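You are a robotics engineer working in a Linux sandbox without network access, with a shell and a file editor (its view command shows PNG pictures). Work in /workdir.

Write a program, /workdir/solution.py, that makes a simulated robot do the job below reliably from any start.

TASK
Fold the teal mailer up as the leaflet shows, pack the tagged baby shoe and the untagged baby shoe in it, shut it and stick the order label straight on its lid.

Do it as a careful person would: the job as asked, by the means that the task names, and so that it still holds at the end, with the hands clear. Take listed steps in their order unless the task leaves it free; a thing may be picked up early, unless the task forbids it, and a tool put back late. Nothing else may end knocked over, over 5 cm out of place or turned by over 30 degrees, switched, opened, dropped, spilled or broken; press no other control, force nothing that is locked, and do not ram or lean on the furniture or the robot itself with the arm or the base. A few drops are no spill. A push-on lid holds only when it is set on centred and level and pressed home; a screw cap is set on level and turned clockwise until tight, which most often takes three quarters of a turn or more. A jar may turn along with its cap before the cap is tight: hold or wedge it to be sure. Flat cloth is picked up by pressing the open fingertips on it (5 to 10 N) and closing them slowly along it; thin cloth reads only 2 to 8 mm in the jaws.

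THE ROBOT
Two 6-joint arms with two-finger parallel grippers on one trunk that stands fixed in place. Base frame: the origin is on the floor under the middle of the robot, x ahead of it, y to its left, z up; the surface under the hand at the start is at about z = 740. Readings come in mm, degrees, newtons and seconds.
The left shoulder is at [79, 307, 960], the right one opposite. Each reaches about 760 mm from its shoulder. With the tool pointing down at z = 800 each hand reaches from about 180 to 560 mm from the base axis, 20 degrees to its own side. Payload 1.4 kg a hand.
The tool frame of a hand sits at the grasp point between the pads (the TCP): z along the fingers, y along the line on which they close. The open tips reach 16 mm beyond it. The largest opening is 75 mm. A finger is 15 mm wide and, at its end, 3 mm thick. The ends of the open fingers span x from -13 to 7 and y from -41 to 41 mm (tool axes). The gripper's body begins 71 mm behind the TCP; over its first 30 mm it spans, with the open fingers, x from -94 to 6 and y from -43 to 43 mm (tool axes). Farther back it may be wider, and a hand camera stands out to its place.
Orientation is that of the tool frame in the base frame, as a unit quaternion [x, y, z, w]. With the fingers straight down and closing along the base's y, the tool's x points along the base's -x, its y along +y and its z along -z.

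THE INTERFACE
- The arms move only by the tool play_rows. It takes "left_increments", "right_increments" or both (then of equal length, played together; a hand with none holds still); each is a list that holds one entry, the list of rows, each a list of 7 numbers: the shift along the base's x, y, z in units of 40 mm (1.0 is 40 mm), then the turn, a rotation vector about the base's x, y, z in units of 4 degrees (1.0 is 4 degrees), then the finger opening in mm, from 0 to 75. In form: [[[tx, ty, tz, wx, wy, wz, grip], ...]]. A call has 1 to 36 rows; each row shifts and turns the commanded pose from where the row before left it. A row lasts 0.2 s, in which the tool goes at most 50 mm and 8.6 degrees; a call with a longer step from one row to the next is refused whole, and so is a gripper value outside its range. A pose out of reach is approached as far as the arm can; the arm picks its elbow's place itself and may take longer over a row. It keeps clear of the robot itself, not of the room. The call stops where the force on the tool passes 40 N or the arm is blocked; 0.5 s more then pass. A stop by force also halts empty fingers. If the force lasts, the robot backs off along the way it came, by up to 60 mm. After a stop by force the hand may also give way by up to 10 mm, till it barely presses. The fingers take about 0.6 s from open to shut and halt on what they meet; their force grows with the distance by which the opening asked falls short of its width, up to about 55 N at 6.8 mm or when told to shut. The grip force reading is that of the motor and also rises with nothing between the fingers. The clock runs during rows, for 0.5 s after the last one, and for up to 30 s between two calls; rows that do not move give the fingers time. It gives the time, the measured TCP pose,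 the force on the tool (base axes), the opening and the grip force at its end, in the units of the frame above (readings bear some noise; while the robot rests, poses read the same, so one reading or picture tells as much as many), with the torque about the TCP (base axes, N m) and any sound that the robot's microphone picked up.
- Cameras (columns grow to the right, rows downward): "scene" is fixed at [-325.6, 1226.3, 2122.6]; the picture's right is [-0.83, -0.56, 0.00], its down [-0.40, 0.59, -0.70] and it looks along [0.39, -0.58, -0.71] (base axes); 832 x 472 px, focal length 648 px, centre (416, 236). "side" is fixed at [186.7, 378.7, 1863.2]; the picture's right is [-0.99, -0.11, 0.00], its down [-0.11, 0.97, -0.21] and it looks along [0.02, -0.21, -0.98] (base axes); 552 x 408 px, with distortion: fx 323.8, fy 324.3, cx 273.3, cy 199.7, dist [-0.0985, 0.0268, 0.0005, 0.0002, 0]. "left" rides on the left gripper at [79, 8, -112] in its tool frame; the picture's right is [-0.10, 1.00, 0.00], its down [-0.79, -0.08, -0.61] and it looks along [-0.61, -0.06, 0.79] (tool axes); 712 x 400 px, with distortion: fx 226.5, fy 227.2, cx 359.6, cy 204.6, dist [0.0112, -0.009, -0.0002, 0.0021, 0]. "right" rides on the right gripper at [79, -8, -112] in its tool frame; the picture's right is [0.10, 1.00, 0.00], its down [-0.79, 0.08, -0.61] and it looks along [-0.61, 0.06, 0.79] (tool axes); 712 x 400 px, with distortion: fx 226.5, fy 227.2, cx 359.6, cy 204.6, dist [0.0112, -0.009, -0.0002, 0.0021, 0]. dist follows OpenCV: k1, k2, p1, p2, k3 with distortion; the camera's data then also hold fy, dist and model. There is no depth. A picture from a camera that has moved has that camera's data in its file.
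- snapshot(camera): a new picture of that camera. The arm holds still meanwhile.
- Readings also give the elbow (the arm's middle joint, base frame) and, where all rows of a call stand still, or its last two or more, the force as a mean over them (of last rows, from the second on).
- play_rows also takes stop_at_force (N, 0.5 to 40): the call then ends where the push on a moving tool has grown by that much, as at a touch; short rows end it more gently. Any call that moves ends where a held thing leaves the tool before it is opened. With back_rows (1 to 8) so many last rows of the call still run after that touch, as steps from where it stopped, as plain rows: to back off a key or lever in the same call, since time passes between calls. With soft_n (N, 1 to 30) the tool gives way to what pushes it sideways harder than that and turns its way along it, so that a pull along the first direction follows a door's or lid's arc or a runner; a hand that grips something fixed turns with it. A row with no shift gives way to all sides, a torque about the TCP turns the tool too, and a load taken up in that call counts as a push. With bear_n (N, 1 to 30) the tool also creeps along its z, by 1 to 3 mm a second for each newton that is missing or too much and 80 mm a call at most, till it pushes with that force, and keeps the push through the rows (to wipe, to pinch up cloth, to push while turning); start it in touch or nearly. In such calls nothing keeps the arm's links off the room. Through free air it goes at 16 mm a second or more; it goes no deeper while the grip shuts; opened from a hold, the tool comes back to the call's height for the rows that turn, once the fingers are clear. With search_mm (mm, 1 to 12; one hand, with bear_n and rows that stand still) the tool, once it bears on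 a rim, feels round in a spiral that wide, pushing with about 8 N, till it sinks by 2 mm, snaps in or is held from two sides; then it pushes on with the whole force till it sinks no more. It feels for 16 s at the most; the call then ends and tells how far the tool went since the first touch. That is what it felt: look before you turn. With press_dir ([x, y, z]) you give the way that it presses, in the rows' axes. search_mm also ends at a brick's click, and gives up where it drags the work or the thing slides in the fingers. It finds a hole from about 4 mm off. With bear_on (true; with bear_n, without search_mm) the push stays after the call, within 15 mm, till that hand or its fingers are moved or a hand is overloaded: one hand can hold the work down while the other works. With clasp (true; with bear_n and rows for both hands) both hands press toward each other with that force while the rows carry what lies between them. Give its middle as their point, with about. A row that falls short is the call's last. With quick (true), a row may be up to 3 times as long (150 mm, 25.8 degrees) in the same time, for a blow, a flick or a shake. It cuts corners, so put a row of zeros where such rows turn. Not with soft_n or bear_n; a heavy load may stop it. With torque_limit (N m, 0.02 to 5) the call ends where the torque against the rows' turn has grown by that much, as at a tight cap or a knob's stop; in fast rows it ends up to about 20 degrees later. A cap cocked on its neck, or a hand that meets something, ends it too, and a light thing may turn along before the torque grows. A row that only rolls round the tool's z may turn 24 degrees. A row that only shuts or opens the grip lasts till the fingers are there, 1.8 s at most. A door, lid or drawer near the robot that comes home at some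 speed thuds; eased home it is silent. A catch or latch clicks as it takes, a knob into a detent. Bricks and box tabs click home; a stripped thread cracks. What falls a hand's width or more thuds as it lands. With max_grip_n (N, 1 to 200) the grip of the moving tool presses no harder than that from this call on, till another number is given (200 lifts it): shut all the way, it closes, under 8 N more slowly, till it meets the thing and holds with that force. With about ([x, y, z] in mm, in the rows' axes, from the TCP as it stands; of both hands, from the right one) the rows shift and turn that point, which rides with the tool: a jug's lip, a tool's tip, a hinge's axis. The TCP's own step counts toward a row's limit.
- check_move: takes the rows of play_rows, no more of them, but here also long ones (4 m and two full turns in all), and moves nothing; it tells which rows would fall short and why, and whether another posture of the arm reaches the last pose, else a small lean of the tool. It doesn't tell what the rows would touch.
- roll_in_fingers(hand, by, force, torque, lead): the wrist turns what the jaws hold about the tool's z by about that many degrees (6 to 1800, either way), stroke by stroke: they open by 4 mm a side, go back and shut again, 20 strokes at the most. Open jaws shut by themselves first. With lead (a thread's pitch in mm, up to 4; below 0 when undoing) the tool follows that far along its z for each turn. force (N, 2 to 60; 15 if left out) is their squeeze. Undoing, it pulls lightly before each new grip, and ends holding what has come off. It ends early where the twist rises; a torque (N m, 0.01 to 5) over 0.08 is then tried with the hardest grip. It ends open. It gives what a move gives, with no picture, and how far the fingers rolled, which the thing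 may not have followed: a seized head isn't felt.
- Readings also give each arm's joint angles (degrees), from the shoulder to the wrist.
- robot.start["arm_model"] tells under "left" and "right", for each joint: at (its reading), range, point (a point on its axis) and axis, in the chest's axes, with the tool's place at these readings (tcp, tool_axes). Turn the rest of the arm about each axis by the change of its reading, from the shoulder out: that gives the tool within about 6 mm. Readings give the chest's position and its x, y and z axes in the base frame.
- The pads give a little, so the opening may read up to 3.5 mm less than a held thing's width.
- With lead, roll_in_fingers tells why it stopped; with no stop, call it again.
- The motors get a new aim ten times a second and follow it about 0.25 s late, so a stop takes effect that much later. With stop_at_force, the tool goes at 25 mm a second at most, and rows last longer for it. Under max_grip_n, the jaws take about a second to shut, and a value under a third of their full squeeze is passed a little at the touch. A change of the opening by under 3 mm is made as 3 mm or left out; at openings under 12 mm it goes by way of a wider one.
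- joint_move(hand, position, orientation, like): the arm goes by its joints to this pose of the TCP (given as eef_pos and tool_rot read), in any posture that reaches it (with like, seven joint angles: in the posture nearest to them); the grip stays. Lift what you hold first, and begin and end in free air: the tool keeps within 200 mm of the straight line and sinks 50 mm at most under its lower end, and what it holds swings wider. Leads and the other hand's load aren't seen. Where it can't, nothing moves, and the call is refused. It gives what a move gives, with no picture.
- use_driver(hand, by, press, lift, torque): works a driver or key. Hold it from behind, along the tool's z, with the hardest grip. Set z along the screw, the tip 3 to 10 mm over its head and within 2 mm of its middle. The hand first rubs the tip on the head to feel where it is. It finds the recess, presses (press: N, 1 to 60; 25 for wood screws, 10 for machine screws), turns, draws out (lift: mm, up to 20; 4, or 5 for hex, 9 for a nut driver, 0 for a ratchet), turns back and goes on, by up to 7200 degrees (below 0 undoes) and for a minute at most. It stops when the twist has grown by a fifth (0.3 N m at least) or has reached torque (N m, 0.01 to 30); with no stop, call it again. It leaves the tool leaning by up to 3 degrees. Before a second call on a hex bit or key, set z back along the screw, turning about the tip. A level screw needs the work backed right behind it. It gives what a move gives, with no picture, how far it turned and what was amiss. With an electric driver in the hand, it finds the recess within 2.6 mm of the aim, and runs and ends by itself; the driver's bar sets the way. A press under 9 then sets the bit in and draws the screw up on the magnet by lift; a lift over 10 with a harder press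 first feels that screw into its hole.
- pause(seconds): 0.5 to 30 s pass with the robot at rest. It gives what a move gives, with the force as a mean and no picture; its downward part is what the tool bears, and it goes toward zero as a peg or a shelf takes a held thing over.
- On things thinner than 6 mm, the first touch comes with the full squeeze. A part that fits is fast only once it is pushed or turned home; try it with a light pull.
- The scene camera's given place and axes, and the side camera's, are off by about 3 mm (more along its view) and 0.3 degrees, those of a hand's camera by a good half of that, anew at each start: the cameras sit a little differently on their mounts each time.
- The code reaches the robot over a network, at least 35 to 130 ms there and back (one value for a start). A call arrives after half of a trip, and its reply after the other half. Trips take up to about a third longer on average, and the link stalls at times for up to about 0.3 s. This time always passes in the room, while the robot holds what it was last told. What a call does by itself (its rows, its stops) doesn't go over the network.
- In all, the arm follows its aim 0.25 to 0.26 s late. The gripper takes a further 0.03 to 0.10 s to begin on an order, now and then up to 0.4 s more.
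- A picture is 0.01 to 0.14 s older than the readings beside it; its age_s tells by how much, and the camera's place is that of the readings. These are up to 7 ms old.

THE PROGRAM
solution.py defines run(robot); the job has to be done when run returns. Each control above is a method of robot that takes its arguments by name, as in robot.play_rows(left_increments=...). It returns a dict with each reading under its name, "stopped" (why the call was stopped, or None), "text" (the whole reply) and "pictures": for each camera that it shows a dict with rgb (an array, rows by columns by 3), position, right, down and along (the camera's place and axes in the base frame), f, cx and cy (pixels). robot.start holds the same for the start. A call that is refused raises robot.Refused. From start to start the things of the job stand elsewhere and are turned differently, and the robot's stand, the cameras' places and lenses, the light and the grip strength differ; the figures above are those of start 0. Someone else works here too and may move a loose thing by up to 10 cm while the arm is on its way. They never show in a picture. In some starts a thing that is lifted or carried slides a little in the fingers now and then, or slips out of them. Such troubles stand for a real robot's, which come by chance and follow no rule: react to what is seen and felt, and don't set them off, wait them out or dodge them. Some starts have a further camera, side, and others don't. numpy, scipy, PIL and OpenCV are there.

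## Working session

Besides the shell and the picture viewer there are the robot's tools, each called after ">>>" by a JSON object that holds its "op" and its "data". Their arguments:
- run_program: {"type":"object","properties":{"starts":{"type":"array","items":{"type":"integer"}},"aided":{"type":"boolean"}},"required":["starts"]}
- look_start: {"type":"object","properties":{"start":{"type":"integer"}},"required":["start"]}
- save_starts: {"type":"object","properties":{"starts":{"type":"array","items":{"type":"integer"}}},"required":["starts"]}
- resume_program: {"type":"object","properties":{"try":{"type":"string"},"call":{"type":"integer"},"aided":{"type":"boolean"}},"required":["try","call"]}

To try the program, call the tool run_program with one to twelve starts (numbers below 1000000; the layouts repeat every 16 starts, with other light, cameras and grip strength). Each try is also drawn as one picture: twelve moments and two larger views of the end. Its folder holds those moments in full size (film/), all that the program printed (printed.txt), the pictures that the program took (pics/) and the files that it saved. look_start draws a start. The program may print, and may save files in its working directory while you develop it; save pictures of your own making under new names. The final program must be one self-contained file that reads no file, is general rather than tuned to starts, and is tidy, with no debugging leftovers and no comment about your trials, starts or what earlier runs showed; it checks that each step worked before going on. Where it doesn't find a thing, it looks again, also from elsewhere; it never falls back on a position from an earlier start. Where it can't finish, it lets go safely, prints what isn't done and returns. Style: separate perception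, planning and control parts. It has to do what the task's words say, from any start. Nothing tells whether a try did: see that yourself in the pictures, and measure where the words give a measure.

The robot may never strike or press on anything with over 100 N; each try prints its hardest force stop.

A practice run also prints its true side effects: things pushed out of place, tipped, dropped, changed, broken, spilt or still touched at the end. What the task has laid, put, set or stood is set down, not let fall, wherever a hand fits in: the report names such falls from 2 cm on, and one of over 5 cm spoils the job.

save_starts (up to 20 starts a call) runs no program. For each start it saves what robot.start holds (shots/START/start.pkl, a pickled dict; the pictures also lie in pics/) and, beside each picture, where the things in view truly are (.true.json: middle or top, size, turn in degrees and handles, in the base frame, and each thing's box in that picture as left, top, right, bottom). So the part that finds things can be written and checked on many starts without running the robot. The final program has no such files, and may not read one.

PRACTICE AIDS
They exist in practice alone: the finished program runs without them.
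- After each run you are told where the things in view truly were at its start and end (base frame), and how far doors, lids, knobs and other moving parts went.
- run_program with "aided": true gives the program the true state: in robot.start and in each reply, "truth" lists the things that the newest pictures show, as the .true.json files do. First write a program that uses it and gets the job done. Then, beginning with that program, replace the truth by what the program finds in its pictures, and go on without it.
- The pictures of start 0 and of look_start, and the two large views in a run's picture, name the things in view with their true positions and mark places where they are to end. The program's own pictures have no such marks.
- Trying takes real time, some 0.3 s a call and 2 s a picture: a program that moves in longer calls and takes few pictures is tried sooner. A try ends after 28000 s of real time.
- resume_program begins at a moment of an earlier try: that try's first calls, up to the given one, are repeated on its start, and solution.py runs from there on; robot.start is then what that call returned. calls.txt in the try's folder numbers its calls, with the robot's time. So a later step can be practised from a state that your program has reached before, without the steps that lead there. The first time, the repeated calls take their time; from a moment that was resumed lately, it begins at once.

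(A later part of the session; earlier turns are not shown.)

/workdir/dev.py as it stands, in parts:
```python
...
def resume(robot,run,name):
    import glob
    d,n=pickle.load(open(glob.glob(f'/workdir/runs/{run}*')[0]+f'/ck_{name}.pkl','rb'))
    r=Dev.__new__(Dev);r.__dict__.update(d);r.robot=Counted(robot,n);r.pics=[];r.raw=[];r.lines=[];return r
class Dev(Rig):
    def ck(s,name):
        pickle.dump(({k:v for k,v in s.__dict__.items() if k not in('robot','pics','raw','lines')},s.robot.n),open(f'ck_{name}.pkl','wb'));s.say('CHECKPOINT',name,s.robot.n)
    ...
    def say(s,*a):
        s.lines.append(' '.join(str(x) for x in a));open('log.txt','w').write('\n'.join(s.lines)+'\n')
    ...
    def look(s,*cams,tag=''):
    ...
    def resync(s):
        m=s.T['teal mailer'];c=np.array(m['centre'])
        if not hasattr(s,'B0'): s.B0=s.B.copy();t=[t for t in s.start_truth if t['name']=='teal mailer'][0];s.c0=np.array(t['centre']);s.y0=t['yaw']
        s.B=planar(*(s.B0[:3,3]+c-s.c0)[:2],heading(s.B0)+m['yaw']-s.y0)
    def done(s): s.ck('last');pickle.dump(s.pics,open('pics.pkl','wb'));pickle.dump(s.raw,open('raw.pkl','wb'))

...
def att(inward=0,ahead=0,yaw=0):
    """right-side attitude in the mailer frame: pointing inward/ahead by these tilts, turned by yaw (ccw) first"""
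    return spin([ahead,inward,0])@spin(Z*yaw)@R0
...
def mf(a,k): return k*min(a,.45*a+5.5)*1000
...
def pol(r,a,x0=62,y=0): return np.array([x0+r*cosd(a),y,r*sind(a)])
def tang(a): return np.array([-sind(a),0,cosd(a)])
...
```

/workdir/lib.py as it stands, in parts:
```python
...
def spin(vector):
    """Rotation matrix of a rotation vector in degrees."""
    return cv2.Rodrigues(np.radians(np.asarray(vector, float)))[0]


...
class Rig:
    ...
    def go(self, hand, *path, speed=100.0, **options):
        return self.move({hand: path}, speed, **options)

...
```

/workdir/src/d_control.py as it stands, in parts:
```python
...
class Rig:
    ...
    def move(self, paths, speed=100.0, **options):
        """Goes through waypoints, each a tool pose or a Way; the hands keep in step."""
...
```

```bash
cd /workdir
cat > solution.py <<'EOF'
import sys
sys.path.insert(0,'/workdir')
from dev import *
def run(robot):
    r=resume(robot,'034','held')
    try: exp(r)
    finally: r.done()
def crank(r,h,y,angles,rad=44):
    tp=[0,3,16]
    return [r.w(h,att(np.interp(a,[70,150],[58,35])),tp,pol(rad,a,y=y),(mf(a,.003)/rad+np.interp(a,[140,160],[0,5]))*tang(a)) for a in angles]
def exp(r):
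    h,g='left','right';tp=[3,3,16];y=-30
    for i in range(2):
        R=r.lift(h,att(0),tp,[62,y],[1,0],58.1,.003,36,mid=36,var=[(-4,6,.6)]*3)
        r.go(h,r.w(h,R,tp,[135,y,30]),speed=80);r.look(h)
        if r.ang.get('F',99)>8: break
    tp=[0,3,16]
    r.go(h,r.w(h,att(58),tp,[135,y,20]),r.w(h,att(58),tp,[122,y,7]),speed=120)
    r.go(h,*crank(r,h,y,[8,20,35,50,70,90]),speed=50);r.say(r.now(h,tp));r.look(h)
    r.go(h,*crank(r,h,y,[110,130,145,156]),speed=50);r.say(r.now(h,tp));r.look(h)
    r.go(h,*[r.w(h,att(35),tp,pol(44,a,y=y)) for a in(130,100,70)],r.w(h,att(25),tp,[95,y,100]),speed=80);r.look(h);r.ck('F')
    if r.ang.get('F',99)<70: return
    r.resync();h,g=g,h;r.off(h,60);tp=[3,3,16];y=-10
    r.move({h:[r.w(h,att(0),tp,[304,y,60])],g:[r.w(g,att(22),[0,0,16],[20,y,100])]},speed=200)
    r.press(g,att(22),[20,y],20);r.ck('held2')
    R=r.lift(h,att(0),tp,[241.8,y],[1,0],53,.003,32,mid=32,var=[(-4,6,.6)]*3);r.go(h,r.w(h,R,tp,[310,y,30]),speed=80);r.look(h);tp=[0,3,16]
    if r.ang.get('T',99)<6: return
    r.go(h,r.w(h,att(58),tp,[310,y,20]),r.w(h,att(58),tp,[298,y,6]),speed=120)
    for path in ([(222,1.5),(218,8),(215,20)],[(185,40),(150,55)],[(100,62),(60,62),(44,65)]):
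        r.go(h,*[r.w(h,att(58),tp,pol(q,a,y=y),mf(a,.003)/q*tang(a)) for q,a in path],speed=70);r.say(r.now(h,tp));r.look(h,'scene')
    r.ck('B65')
    r.go(h,*crank(r,h,y,[80,95,110]),speed=50);r.say(r.now(h,tp));r.look(h)
    r.go(h,*crank(r,h,y,[130,145,156]),speed=50);r.say(r.now(h,tp));r.look(h,'scene')
    r.go(h,*[r.w(h,att(58),tp,pol(44,a,y=y)) for a in(130,100,70)],r.w(h,att(58),tp,[200,y,40]),speed=80);r.look(h,'scene');r.ck('B')
EOF
python3 dry.py
```

```text
dry: time 31 {}Traceback (most recent call last):
  File "/workdir/dry.py", line 46, in <module>
    try: runpy.run_path('/workdir/solution.py')['run'](F)
         ~~~~~~~~~~~~~~~~~~~~~~~~~~~~~~~~~~~~~~~~~~~~~^^^
  File "/workdir/solution.py", line 6, in run
    try: exp(r)
         ~~~^^^
  File "/workdir/solution.py", line 28, in exp
    r.go(h,r.w(h,att(58),tp,[310,y,20]),r.w(h,att(58),tp,[298,y,6]),speed=120)
    ~~~~^^^^^^^^^^^^^^^^^^^^^^^^^^^^^^^^^^^^^^^^^^^^^^^^^^^^^^^^^^^^^^^^^^^^^^
  File "/workdir/lib.py", line 633, in go
    return self.move({hand: path}, speed, **options)
           ~~~~~~~~~^^^^^^^^^^^^^^^^^^^^^^^^^^^^^^^^
  File "/workdir/lib.py", line 627, in move
    raise Failed(f"the {hand} hand cannot reach where it is needed")
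lib.Failed: the right hand cannot reach where it is needed
```

>>> {"op": "resume_program", "data": {"try": "034_start3", "call": 14, "aided": true}}

```text
start 3: the program ran to its end; ended at 69 s after 26 calls; force stops 0; side effects: mailer is still touched; picture: runs/038_start3/film.png
truly, at the start (base frame, mm): teal mailer middle [431.0, -43.0, 741.0], turned -87.0 degrees; tagged baby shoe middle [430.0, 258.0, 761.0], turned 87.0 degrees; teal mailer inside top [435.0, -43.0, 742.0], turned -87.0 degrees; untagged baby shoe middle [610.0, 205.0, 761.0], turned -59.0 degrees; order label middle [542.0, -427.0, 815.0], turned -55.0 degrees; teal mailer right front ear middle [347.0, -159.0, 741.0], turned to -0.0 degrees (shut 90.0, open 0.0); teal mailer left front ear middle [335.0, 63.0, 741.0], turned to -0.0 degrees (shut 90.0, open 0.0); teal mailer right wall top middle [439.0, -189.0, 741.0], turned to 0.0 degrees (shut 90.0, open 0.0); teal mailer right outer wall middle [437.0, -158.0, 741.0], turned to 0.0 degrees (shut 90.0, open 0.0); teal mailer right inner wall middle [440.0, -220.0, 741.0], turned to 0.0 degrees (shut 90.0, open 0.0); teal mailer left wall top middle [423.0, 103.0, 741.0], turned to 0.0 degrees (shut 90.0, open 0.0); teal mailer left inner wall middle [421.0, 134.0, 741.0], turned to 0.0 degrees (shut 90.0, open 0.0); teal mailer left outer wall middle [425.0, 72.0, 741.0], turned to 0.0 degrees (shut 90.0, open 0.0); teal mailer front wall middle [340.0, -48.0, 741.0], turned to 0.0 degrees (shut 90.0, open 0.0); teal mailer right back ear middle [526.0, -149.0, 741.0], turned to 0.0 degrees (shut 90.0, open 0.0); teal mailer left back ear middle [514.0, 73.0, 741.0], turned to 0.0 degrees (shut 90.0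, open 0.0)
truly, at the end (base frame, mm): teal mailer middle [388.0, -8.0, 741.0], turned -167.0 degrees; tagged baby shoe middle [430.0, 258.0, 761.0], turned 87.0 degrees; teal mailer inside top [389.0, -12.0, 742.0], turned -167.0 degrees; untagged baby shoe middle [610.0, 205.0, 761.0], turned -59.0 degrees; order label middle [542.0, -427.0, 815.0], turned -55.0 degrees; teal mailer front wall middle [372.0, 59.0, 769.0], turned to 76.9 degrees (shut 90.0, open 0.0); teal mailer tuck flap middle [450.0, -268.0, 742.0], turned to 0.9 degrees (shut 90.0, open 0.0); teal mailer right outer wall middle [276.0, -35.0, 741.0], turned to 0.0 degrees (shut 90.0, open 0.0); teal mailer right front ear middle [263.0, 38.0, 767.0], turned to -11.0 degrees (shut 90.0, open 0.0); teal mailer back wall middle [409.0, -96.0, 741.0], turned to -0.0 degrees (shut 90.0, open 0.0); teal mailer left outer wall middle [500.0, 19.0, 741.0], turned to 0.0 degrees (shut 90.0, open 0.0); teal mailer left front ear middle [478.0, 89.0, 767.0], turned to -11.0 degrees (shut 90.0, open 0.0); teal mailer lid middle [430.0, -184.0, 741.0], turned to 0.2 degrees (shut 90.0, open 0.0); teal mailer right wall top middle [246.0, -42.0, 741.0], turned to -0.0 degrees (shut 90.0, open 0.0); teal mailer right back ear middle [301.0, -121.0, 741.0], turned to 0.2 degrees (shut 90.0, open 0.0); teal mailer right lid wing middle [334.0, -209.0, 741.0], turned to 0.3 degrees (shut 90.0, open 0.0)
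truly, parts that move: teal mailer right front ear turns from 90 (shut) to 0 (open) degrees: -0 at the start, -25.4 to 0.1 on the way, -11 at the end; teal mailer left front ear turns from 90 (shut) to 0 (open) degrees: -0 at the start, -25.4 to 0.1 on the way, -11 at the end; teal mailer right wall top turns from 90 (shut) to 0 (open) degrees: 0 at the start, 0 to 0 on the way, -0 at the end; teal mailer right outer wall turns from 90 (shut) to 0 (open) degrees: 0 at the start, 0 to 0.1 on the way, 0 at the end; teal mailer right inner wall turns from 90 (shut) to 0 (open) degrees: 0 at the start, 0 to 0 on the way, -0 at the end; teal mailer left wall top turns from 90 (shut) to 0 (open) degrees: 0 at the start, 0 to 0.2 on the way, 0.2 at the end; teal mailer left inner wall turns from 90 (shut) to 0 (open) degrees: 0 at the start, 0 to 0 on the way, 0 at the end; teal mailer left outer wall turns from 90 (shut) to 0 (open) degrees: 0 at the start, 0 to 0 on the way, 0 at the end
```

```bash
cd /workdir && cat $(ls -d runs/* | tail -1)/log.txt
```

```text
lift -4 6 0.6 [129.  -31.1   0.8] [116.9 -29.6   1.2] r 56.6 a 29.6 True
LOOK 0  [388.0, -8.0, 741.0] -167.0 tilt 0 {'F': 8.8}
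[ 62.3 -29.2  42.5]
LOOK 1  [388.0, -8.0, 741.0] -167.0 tilt 0 {'F': 90.6}
[ 27.3 -29.3  22.5]
LOOK 2  [388.0, -8.0, 741.0] -167.0 tilt 0 {'F': 150.0, 'Rfe': -25.4, 'Lfe': -25.4}
LOOK 3  [388.0, -8.0, 741.0] -167.0 tilt 0 {'F': 77.0, 'Rfe': -11.0, 'Rw': 0.3}
CHECKPOINT F 29
CHECKPOINT held2 33
lift -4 6 0.6 [301.4 -13.7  -1.5] [291.5 -12.7  -1.1] r 54.6 a 26.7 True
LOOK 4  [388.0, -8.0, 741.0] -167.0 tilt 0 {'F': 76.9, 'T': 0.9, 'Rfe': -11.0, 'Lfe': -11.0, 'Rw': 0.3}
CHECKPOINT last 40
```

```bash
cd /workdir && cat > solution.py <<'EOF'
import sys
sys.path.insert(0,'/workdir')
from dev import *
def run(robot):
    r=resume(robot,'038','held2')
    try: exp(r)
    finally: r.done()
def crank(r,h,y,angles,rad=44):
    tp=[0,3,16]
    return [r.w(h,att(np.interp(a,[70,150],[58,35])),tp,pol(rad,a,y=y),(mf(a,.003)/rad+np.interp(a,[140,160],[0,8]))*tang(a)) for a in angles]
def exp(r):
    h,g='right','left';tp=[3,3,16];y=-10
    R=r.lift(h,att(0),tp,[241.8,y],[1,0],53,.003,55,mid=32,var=[(-4,6,.6)]*3);r.look(h);r.go(h,r.w(h,R,tp,[310,y,45]),speed=80);r.look(h);tp=[0,3,16]
    if r.ang.get('T',99)<6: return
    r.ck('tuck')
    A=lambda q: att(56)@spin(Y*-np.interp(q,[60,220],[0,30]))
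    r.go(h,r.w(h,A(220),tp,[310,y,20]),r.w(h,A(220),tp,[298,y,7]),speed=120)
    for path in ([(222,1.5),(218,8),(215,20)],[(185,40),(150,55)],[(100,62),(60,62),(44,65)]):
        r.go(h,*[r.w(h,A(q),tp,pol(q,a,y=y),mf(a,.003)/q*tang(a)) for q,a in path],speed=70);r.say(r.now(h,tp));r.look(h,'scene')
    r.ck('B65')
    r.go(h,*crank(r,h,y,[80,95,110]),speed=50);r.say(r.now(h,tp));r.look(h)
    r.go(h,*crank(r,h,y,[130,145,158]),speed=50);r.say(r.now(h,tp));r.look(h,'scene')
    r.go(h,*[r.w(h,att(58),tp,pol(44,a,y=y)) for a in(130,100,70)],r.w(h,A(200),tp,[200,y,40]),speed=80);r.look(h,'scene');r.ck('B')
EOF
python3 dry.py
```

```text
dry: time 21 {}
```

```bash
cd /workdir && ls && cat solution.py && cat dev.py
```

```text
__pycache__
build.py
dev.py
dry.py
ex.py
flat.py
kin.py
lib.py
pics
runs
shots
show.py
solution.py
src
start0
tmp
util.py
import sys
sys.path.insert(0,'/workdir')
from dev import *
def run(robot):
    r=resume(robot,'038','held2')
    try: exp(r)
    finally: r.done()
def crank(r,h,y,angles,rad=44):
    tp=[0,3,16]
    return [r.w(h,att(np.interp(a,[70,150],[58,35])),tp,pol(rad,a,y=y),(mf(a,.003)/rad+np.interp(a,[140,160],[0,8]))*tang(a)) for a in angles]
def exp(r):
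    h,g='right','left';tp=[3,3,16];y=-10
    R=r.lift(h,att(0),tp,[241.8,y],[1,0],53,.003,55,mid=32,var=[(-4,6,.6)]*3);r.look(h);r.go(h,r.w(h,R,tp,[310,y,45]),speed=80);r.look(h);tp=[0,3,16]
    if r.ang.get('T',99)<6: return
    r.ck('tuck')
    A=lambda q: att(56)@spin(Y*-np.interp(q,[60,220],[0,30]))
    r.go(h,r.w(h,A(220),tp,[310,y,20]),r.w(h,A(220),tp,[298,y,7]),speed=120)
    for path in ([(222,1.5),(218,8),(215,20)],[(185,40),(150,55)],[(100,62),(60,62),(44,65)]):
        r.go(h,*[r.w(h,A(q),tp,pol(q,a,y=y),mf(a,.003)/q*tang(a)) for q,a in path],speed=70);r.say(r.now(h,tp));r.look(h,'scene')
    r.ck('B65')
    r.go(h,*crank(r,h,y,[80,95,110]),speed=50);r.say(r.now(h,tp));r.look(h)
    r.go(h,*crank(r,h,y,[130,145,158]),speed=50);r.say(r.now(h,tp));r.look(h,'scene')
    r.go(h,*[r.w(h,att(58),tp,pol(44,a,y=y)) for a in(130,100,70)],r.w(h,A(200),tp,[200,y,40]),speed=80);r.look(h,'scene');r.ck('B')
from lib import *
import pickle,time
np.set_printoptions(suppress=True,precision=1,linewidth=200)
def facing(z,x):
    z=unit(z);x=unit(np.asarray(x,float)-z*(z@x));return np.array([x,np.cross(z,x),z]).T
SHORT={'front wall':'F','back wall':'B','lid':'lid','tuck flap':'T'}
for s in('left','right'):
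    for k,v in (('front ear','fe'),('back ear','be'),('outer wall','o'),('wall top','t'),('inner wall','i'),('lid wing','w')): SHORT[s+' '+k]=s[0].upper()+v
class Counted:
    def __init__(s,robot,n=0): s._r=robot;s.n=n
    def __getattr__(s,k):
        v=getattr(s._r,k)
        if k in('start','Refused'): return v
        def f(**kw):
            s.n+=1
            return v(**kw)
        return f
def resume(robot,run,name):
    import glob
    d,n=pickle.load(open(glob.glob(f'/workdir/runs/{run}*')[0]+f'/ck_{name}.pkl','rb'))
    r=Dev.__new__(Dev);r.__dict__.update(d);r.robot=Counted(robot,n);r.pics=[];r.raw=[];r.lines=[];return r
class Dev(Rig):
    def ck(s,name):
        pickle.dump(({k:v for k,v in s.__dict__.items() if k not in('robot','pics','raw','lines')},s.robot.n),open(f'ck_{name}.pkl','wb'));s.say('CHECKPOINT',name,s.robot.n)
    def __init__(s,robot,cal='/workdir/tmp/cal3.pkl'):
        super().__init__(Counted(robot));s.start_truth=robot.start.get('truth');s.pics=[];s.raw=[];s.lines=[]
        if cal:
            P,s.B=pickle.load(open(cal,'rb'))
            for h in HANDS: s[h].model.params,s[h].model.finger_shift=P[h]
    def say(s,*a):
        s.lines.append(' '.join(str(x) for x in a));open('log.txt','w').write('\n'.join(s.lines)+'\n')
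    def take(s,reply):
        extra=[f'{k}: {v}' for k,v in reply.items() if not k.startswith(('left_','right_','chest','text','clock','truth','pictures','stopped')) and 'joints allow' not in k and 'stops so far' not in k]
        if reply['stopped'] or extra: s.say('  !',reply['clock'],reply['stopped'],extra,reply['left_force'],reply['right_force'])
        s.clock=reply['clock']
        return super().take(reply)
    def at(s,R,tp,p): return s.B@place(R,np.asarray(tp,float),p)
    def way(s,R,tp,p,push=(0,0,0),w=None): return Way(s.at(R,tp,p),w,s.B[:3,:3]@np.array(push,float),tp)
    def rep(s,h,tp,tag=''):
        a=s[h];iB=invert(s.B)
        s.say(tag,h[0],'goal',apply(iB@a.goal,tp),'is',apply(iB@a.tool,tp),'F',iB[:3,:3]@a.force,'w',a.width,'lag',a.posture()[2]);s.raw.append((h,a.posture(),a.force,a.reading[h+'_torque']))
    def look(s,*cams,tag=''):
        T={}
        for c in cams:
            r=s.robot.snapshot(camera=c);p=Picture(r['pictures'][c])
            if c in HANDS:p.taken_by(s[c])
            s.pics.append((tag,c,p,r.get('truth'),{h:(s[h].tool,s[h].width) for h in HANDS}))
            for t in r.get('truth',[]): T[t['name']]=t
        s.T=T;m=T.get('teal mailer',{})
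        s.ang={SHORT[n[12:]]:t['now'] for n,t in T.items() if 'now' in t}
        s.say('LOOK',len(s.pics)-len(cams),tag,m.get('centre'),m.get('yaw'),'tilt',m.get('tilt'),{k:v for k,v in s.ang.items() if abs(v)>0.25})
    def resync(s):
        m=s.T['teal mailer'];c=np.array(m['centre'])
        if not hasattr(s,'B0'): s.B0=s.B.copy();t=[t for t in s.start_truth if t['name']=='teal mailer'][0];s.c0=np.array(t['centre']);s.y0=t['yaw']
        s.B=planar(*(s.B0[:3,3]+c-s.c0)[:2],heading(s.B0)+m['yaw']-s.y0)
    def done(s): s.ck('last');pickle.dump(s.pics,open('pics.pkl','wb'));pickle.dump(s.raw,open('raw.pkl','wb'))

LONG={'F':'front','B':'back','lid':'lid','T':'tuck'}
for s_ in HANDS:
    for k,v in (('front ear','fe'),('back ear','be'),('outer','o'),('top','t'),('inner','i'),('wing','w')): LONG[s_[0].upper()+v]=s_+' '+k
def folds(**kw): return {LONG[k]:v for k,v in kw.items()}
R0=np.array([[0,-1,0],[-1,0,0],[0,0,-1.]])
def att(inward=0,ahead=0,yaw=0):
    """right-side attitude in the mailer frame: pointing inward/ahead by these tilts, turned by yaw (ccw) first"""
    return spin([ahead,inward,0])@spin(Z*yaw)@R0
def mway(B,hand,R,tp,p,push=(0,0,0),w=None):
    s=-SIDE[hand];M=np.diag([s,1,1.]);N=np.diag([1,s,1.]);tp=N@tp
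    return Way(B@place(M@R@N,tp,M@p),w,B[:3,:3]@M@push,tp)
def panel_gaps(m,S):
    out={}
    for n,F in m.panel_frames().items():
        L=apply(invert(F),S[:,:3]);poly=PANELS[n][3].astype(np.float32)
        d=np.array([max(0,-cv2.pointPolygonTest(poly,(float(x),float(y)),True)) for x,y,_ in L])
        g=np.hypot(d,L[:,2]-CARD/2)-S[:,3];out[n]=(g.min(),g.argmin())
    return out
INV={v:k for k,v in LONG.items()}|{'base':'base'}
def audit(tag,ways,m=None,near=6):
    """ways: {hand: Way}"""
    S={};txt=tag
    for h,w in ways.items():
        q=inverse(h,w.tool);S[h]=arm_spheres(h,q,w.opening or 0);qq=q+joint_torque(h,q,w.point,w.push)/Arm.STIFFNESS
        txt+=f' | {h[0]} q{q.round().astype(int)} mg {joint_margin(q):.0f}/{joint_margin(qq):.0f} tab {(S[h][46:,2]-S[h][46:,3]).min()-740:.0f} xmin {(S[h][:-8,0]-S[h][:-8,3]).min():.0f}'
        if m: txt+=' '+' '.join(f'{INV[n]}:{g:.0f}#{i}' for n,(g,i) in panel_gaps(m,S[h]).items() if g<near)
    if len(S)==2: txt+=f' | hh {clearance(*S.values()):.0f}'
    print(txt)
def _W(s): return s.B@turn(Z,90*round(wrap(-90-heading(s.B))/90))
Dev.W=property(_W)
def _w(s,h,R,tp,p,push=(0,0,0),w=None): return mway(s.W,h,R,np.array(tp,float),np.array(p,float),np.array(push,float),w)
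def _now(s,h,tp): sg=-SIDE[h];return (apply(invert(s.W)@s[h].tool,np.array(tp)*(1,sg,1))*(sg,1,1)).round(1)
def _press(s,h,R,xy,f=18,z=CARD,tp=(0,0,16),w=0):
    s.go(h,s.w(h,R,tp,[*xy,z+25],w=w),speed=150);s.settle(h,within=2,tries=2)
    s.go(h,s.w(h,R,tp,[*xy,z+3]),s.w(h,R,tp,[*xy,z],[0,0,-1]),s.w(h,R,tp,[*xy,z],[0,0,-3]),s.w(h,R,tp,[*xy,z],[0,0,-6]),s.w(h,R,tp,[*xy,z],[0,0,-f]),speed=40)
Dev.w=_w;Dev.now=_now;Dev.press=_press
_take=Dev.take
def take(s,reply):
    n=len(s.lines);out=_take(s,reply)
    if len(s.lines)>n:
        s.warn=getattr(s,'warn',0)+1
        if s.warn>12: raise Failed('too many warnings')
    return out
Dev.take=take
VAR=[(-2,3.4,.8),(-4,2.8,.8),(-2,4,.8),(-6,3.4,.7)]
def _lift(s,h,R0_,tp,hinge,run,L,k,top,down=5,v=25,var=VAR,mid=30):
    """hinge: point on the crease abreast of the finger; run: flat direction; k: N m per degree"""
    hinge=np.array([*hinge,0.]);run=np.array([*run,0.]);e=hinge+L*run;ax=np.cross(run,Z);mid=mid*58/L
    for th,F,follow in var:
        R=spin(-th*ax)@R0_
        s.go(h,s.w(h,R,tp,e+9*run+22*Z,w=0),speed=150);s.go(h,s.w(h,R,tp,e+7*run+4*Z),speed=60)
        s.go(h,s.w(h,R,tp,e+7*run+1.5*Z),s.w(h,R,tp,e+7*run,-Z),s.w(h,R,tp,e+7*run,-2.5*Z),s.w(h,R,tp,e+7*run,-down*Z),speed=30);out=[s.now(h,tp)]
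        s.go(h,s.w(h,R,tp,e,-(F+down*.6)*run-down*Z),speed=20);out.append(s.now(h,tp));r0=np.clip((out[1]-hinge)@run+.7,L-4,L+4)
        def way(a):
            u=run*cosd(a)+Z*sind(a);t=Z*cosd(a)-run*sind(a)
            return s.w(h,spin(ax*follow*min(a,30))@R,tp,hinge+r0*u,k*min(a,.45*a+5.5)*1000/L*t-np.interp(a,[20,60,90],[F,2.2,.8])*u)
        s.go(h,way(0),*[way(a) for a in np.linspace(0,mid,4)[1:]],speed=v);p=s.now(h,tp)-hinge;r=np.hypot(p@run,p[2]);ok=r>r0-5
        s.say('lift',th,F,follow,*out,f'r {r:.1f} a {np.degrees(np.arctan2(p[2],p@run)):.1f}',ok)
        if ok:
            if top>mid: s.go(h,*[way(a) for a in np.linspace(mid,top,int((top-mid)*L/57.3/9)+2)[1:]],speed=40)
            return spin(ax*follow*min(top,30))@R
        s.go(h,s.w(h,R,tp,s.now(h,tp)+5*Z),s.w(h,R,tp,e+12*run+30*Z),speed=100)
    raise Failed('no lift')
Dev.lift=_lift
def mf(a,k): return k*min(a,.45*a+5.5)*1000
def arc(s,h,Rf,tp,x,sy,r,angles,inward=0,extra=1.):
    return [s.w(h,Rf(a) if callable(Rf) else Rf,tp,[x,sy*(62+r*cosd(a)),r*sind(a)],extra*mf(a,.003)/r*np.array([0,-sy*sind(a),cosd(a)])-inward*X) for a in angles]
Dev.arc=arc
def _off(s,h,up=60): s.go(h,Way(s[h].goal),Way(shift(0,0,up)@s[h].goal),speed=120)
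Dev.off=_off

def _slide(r,target,f=8):
    tp=np.array([0,0,16.]);B=r.B;mid=blend(B,target,.5);d=mid[:3,:3].T@Y
    P={h:np.array([0,20,CARD])+SIDE[h]*110*d for h in HANDS}
    R={h:spin(X*-SIDE[h]*20)@spin(Y*-10)@spin(Z*-SIDE[h]*20)@DOWN for h in HANDS}
    def W(h,t,up=0,k=0,drag=0):
        F=blend(B,target,t);v=unit(apply(blend(B,target,t+.01),P[h])-apply(F,P[h]))
        return Way(place(R[h],tp,apply(F,P[h])+up*Z),0,-k*Z+drag*k*v)
    r.move({h:[W(h,0,40)] for h in HANDS},speed=200)
    r.move({h:[W(h,0,4),*[W(h,0,0,k) for k in(1,3,f)]] for h in HANDS},speed=50)
    r.move({h:[W(h,t,0,f,.5) for t in np.linspace(0,1,9)]+[W(h,1,0,f),W(h,1),W(h,1,15),W(h,1,80)] for h in HANDS},speed=80)
    r.B=target;r.look('scene');r.resync()
Dev.slide=_slide
def pol(r,a,x0=62,y=0): return np.array([x0+r*cosd(a),y,r*sind(a)])
def tang(a): return np.array([-sind(a),0,cosd(a)])
def _see(s,h,use=False):
    s.look(h);p=s.pics[-1][2];f=fit_blank(p,invert(s.B)@p.pose)
    if f is None: s.say('see: none');return
    F=p.pose@invert(f[0]);D=invert(s.B)@F;tip=apply(invert(s.B)@s[h].tool,[0,0,16.]);tv=apply(invert(F)@s[h].tool,[0,0,16.])
    s.say('see',h,'tip model',tip,'vision',tv,'rot',spin_vector(D[:3,:3]),len(f[1]))
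Dev.see=_see
```

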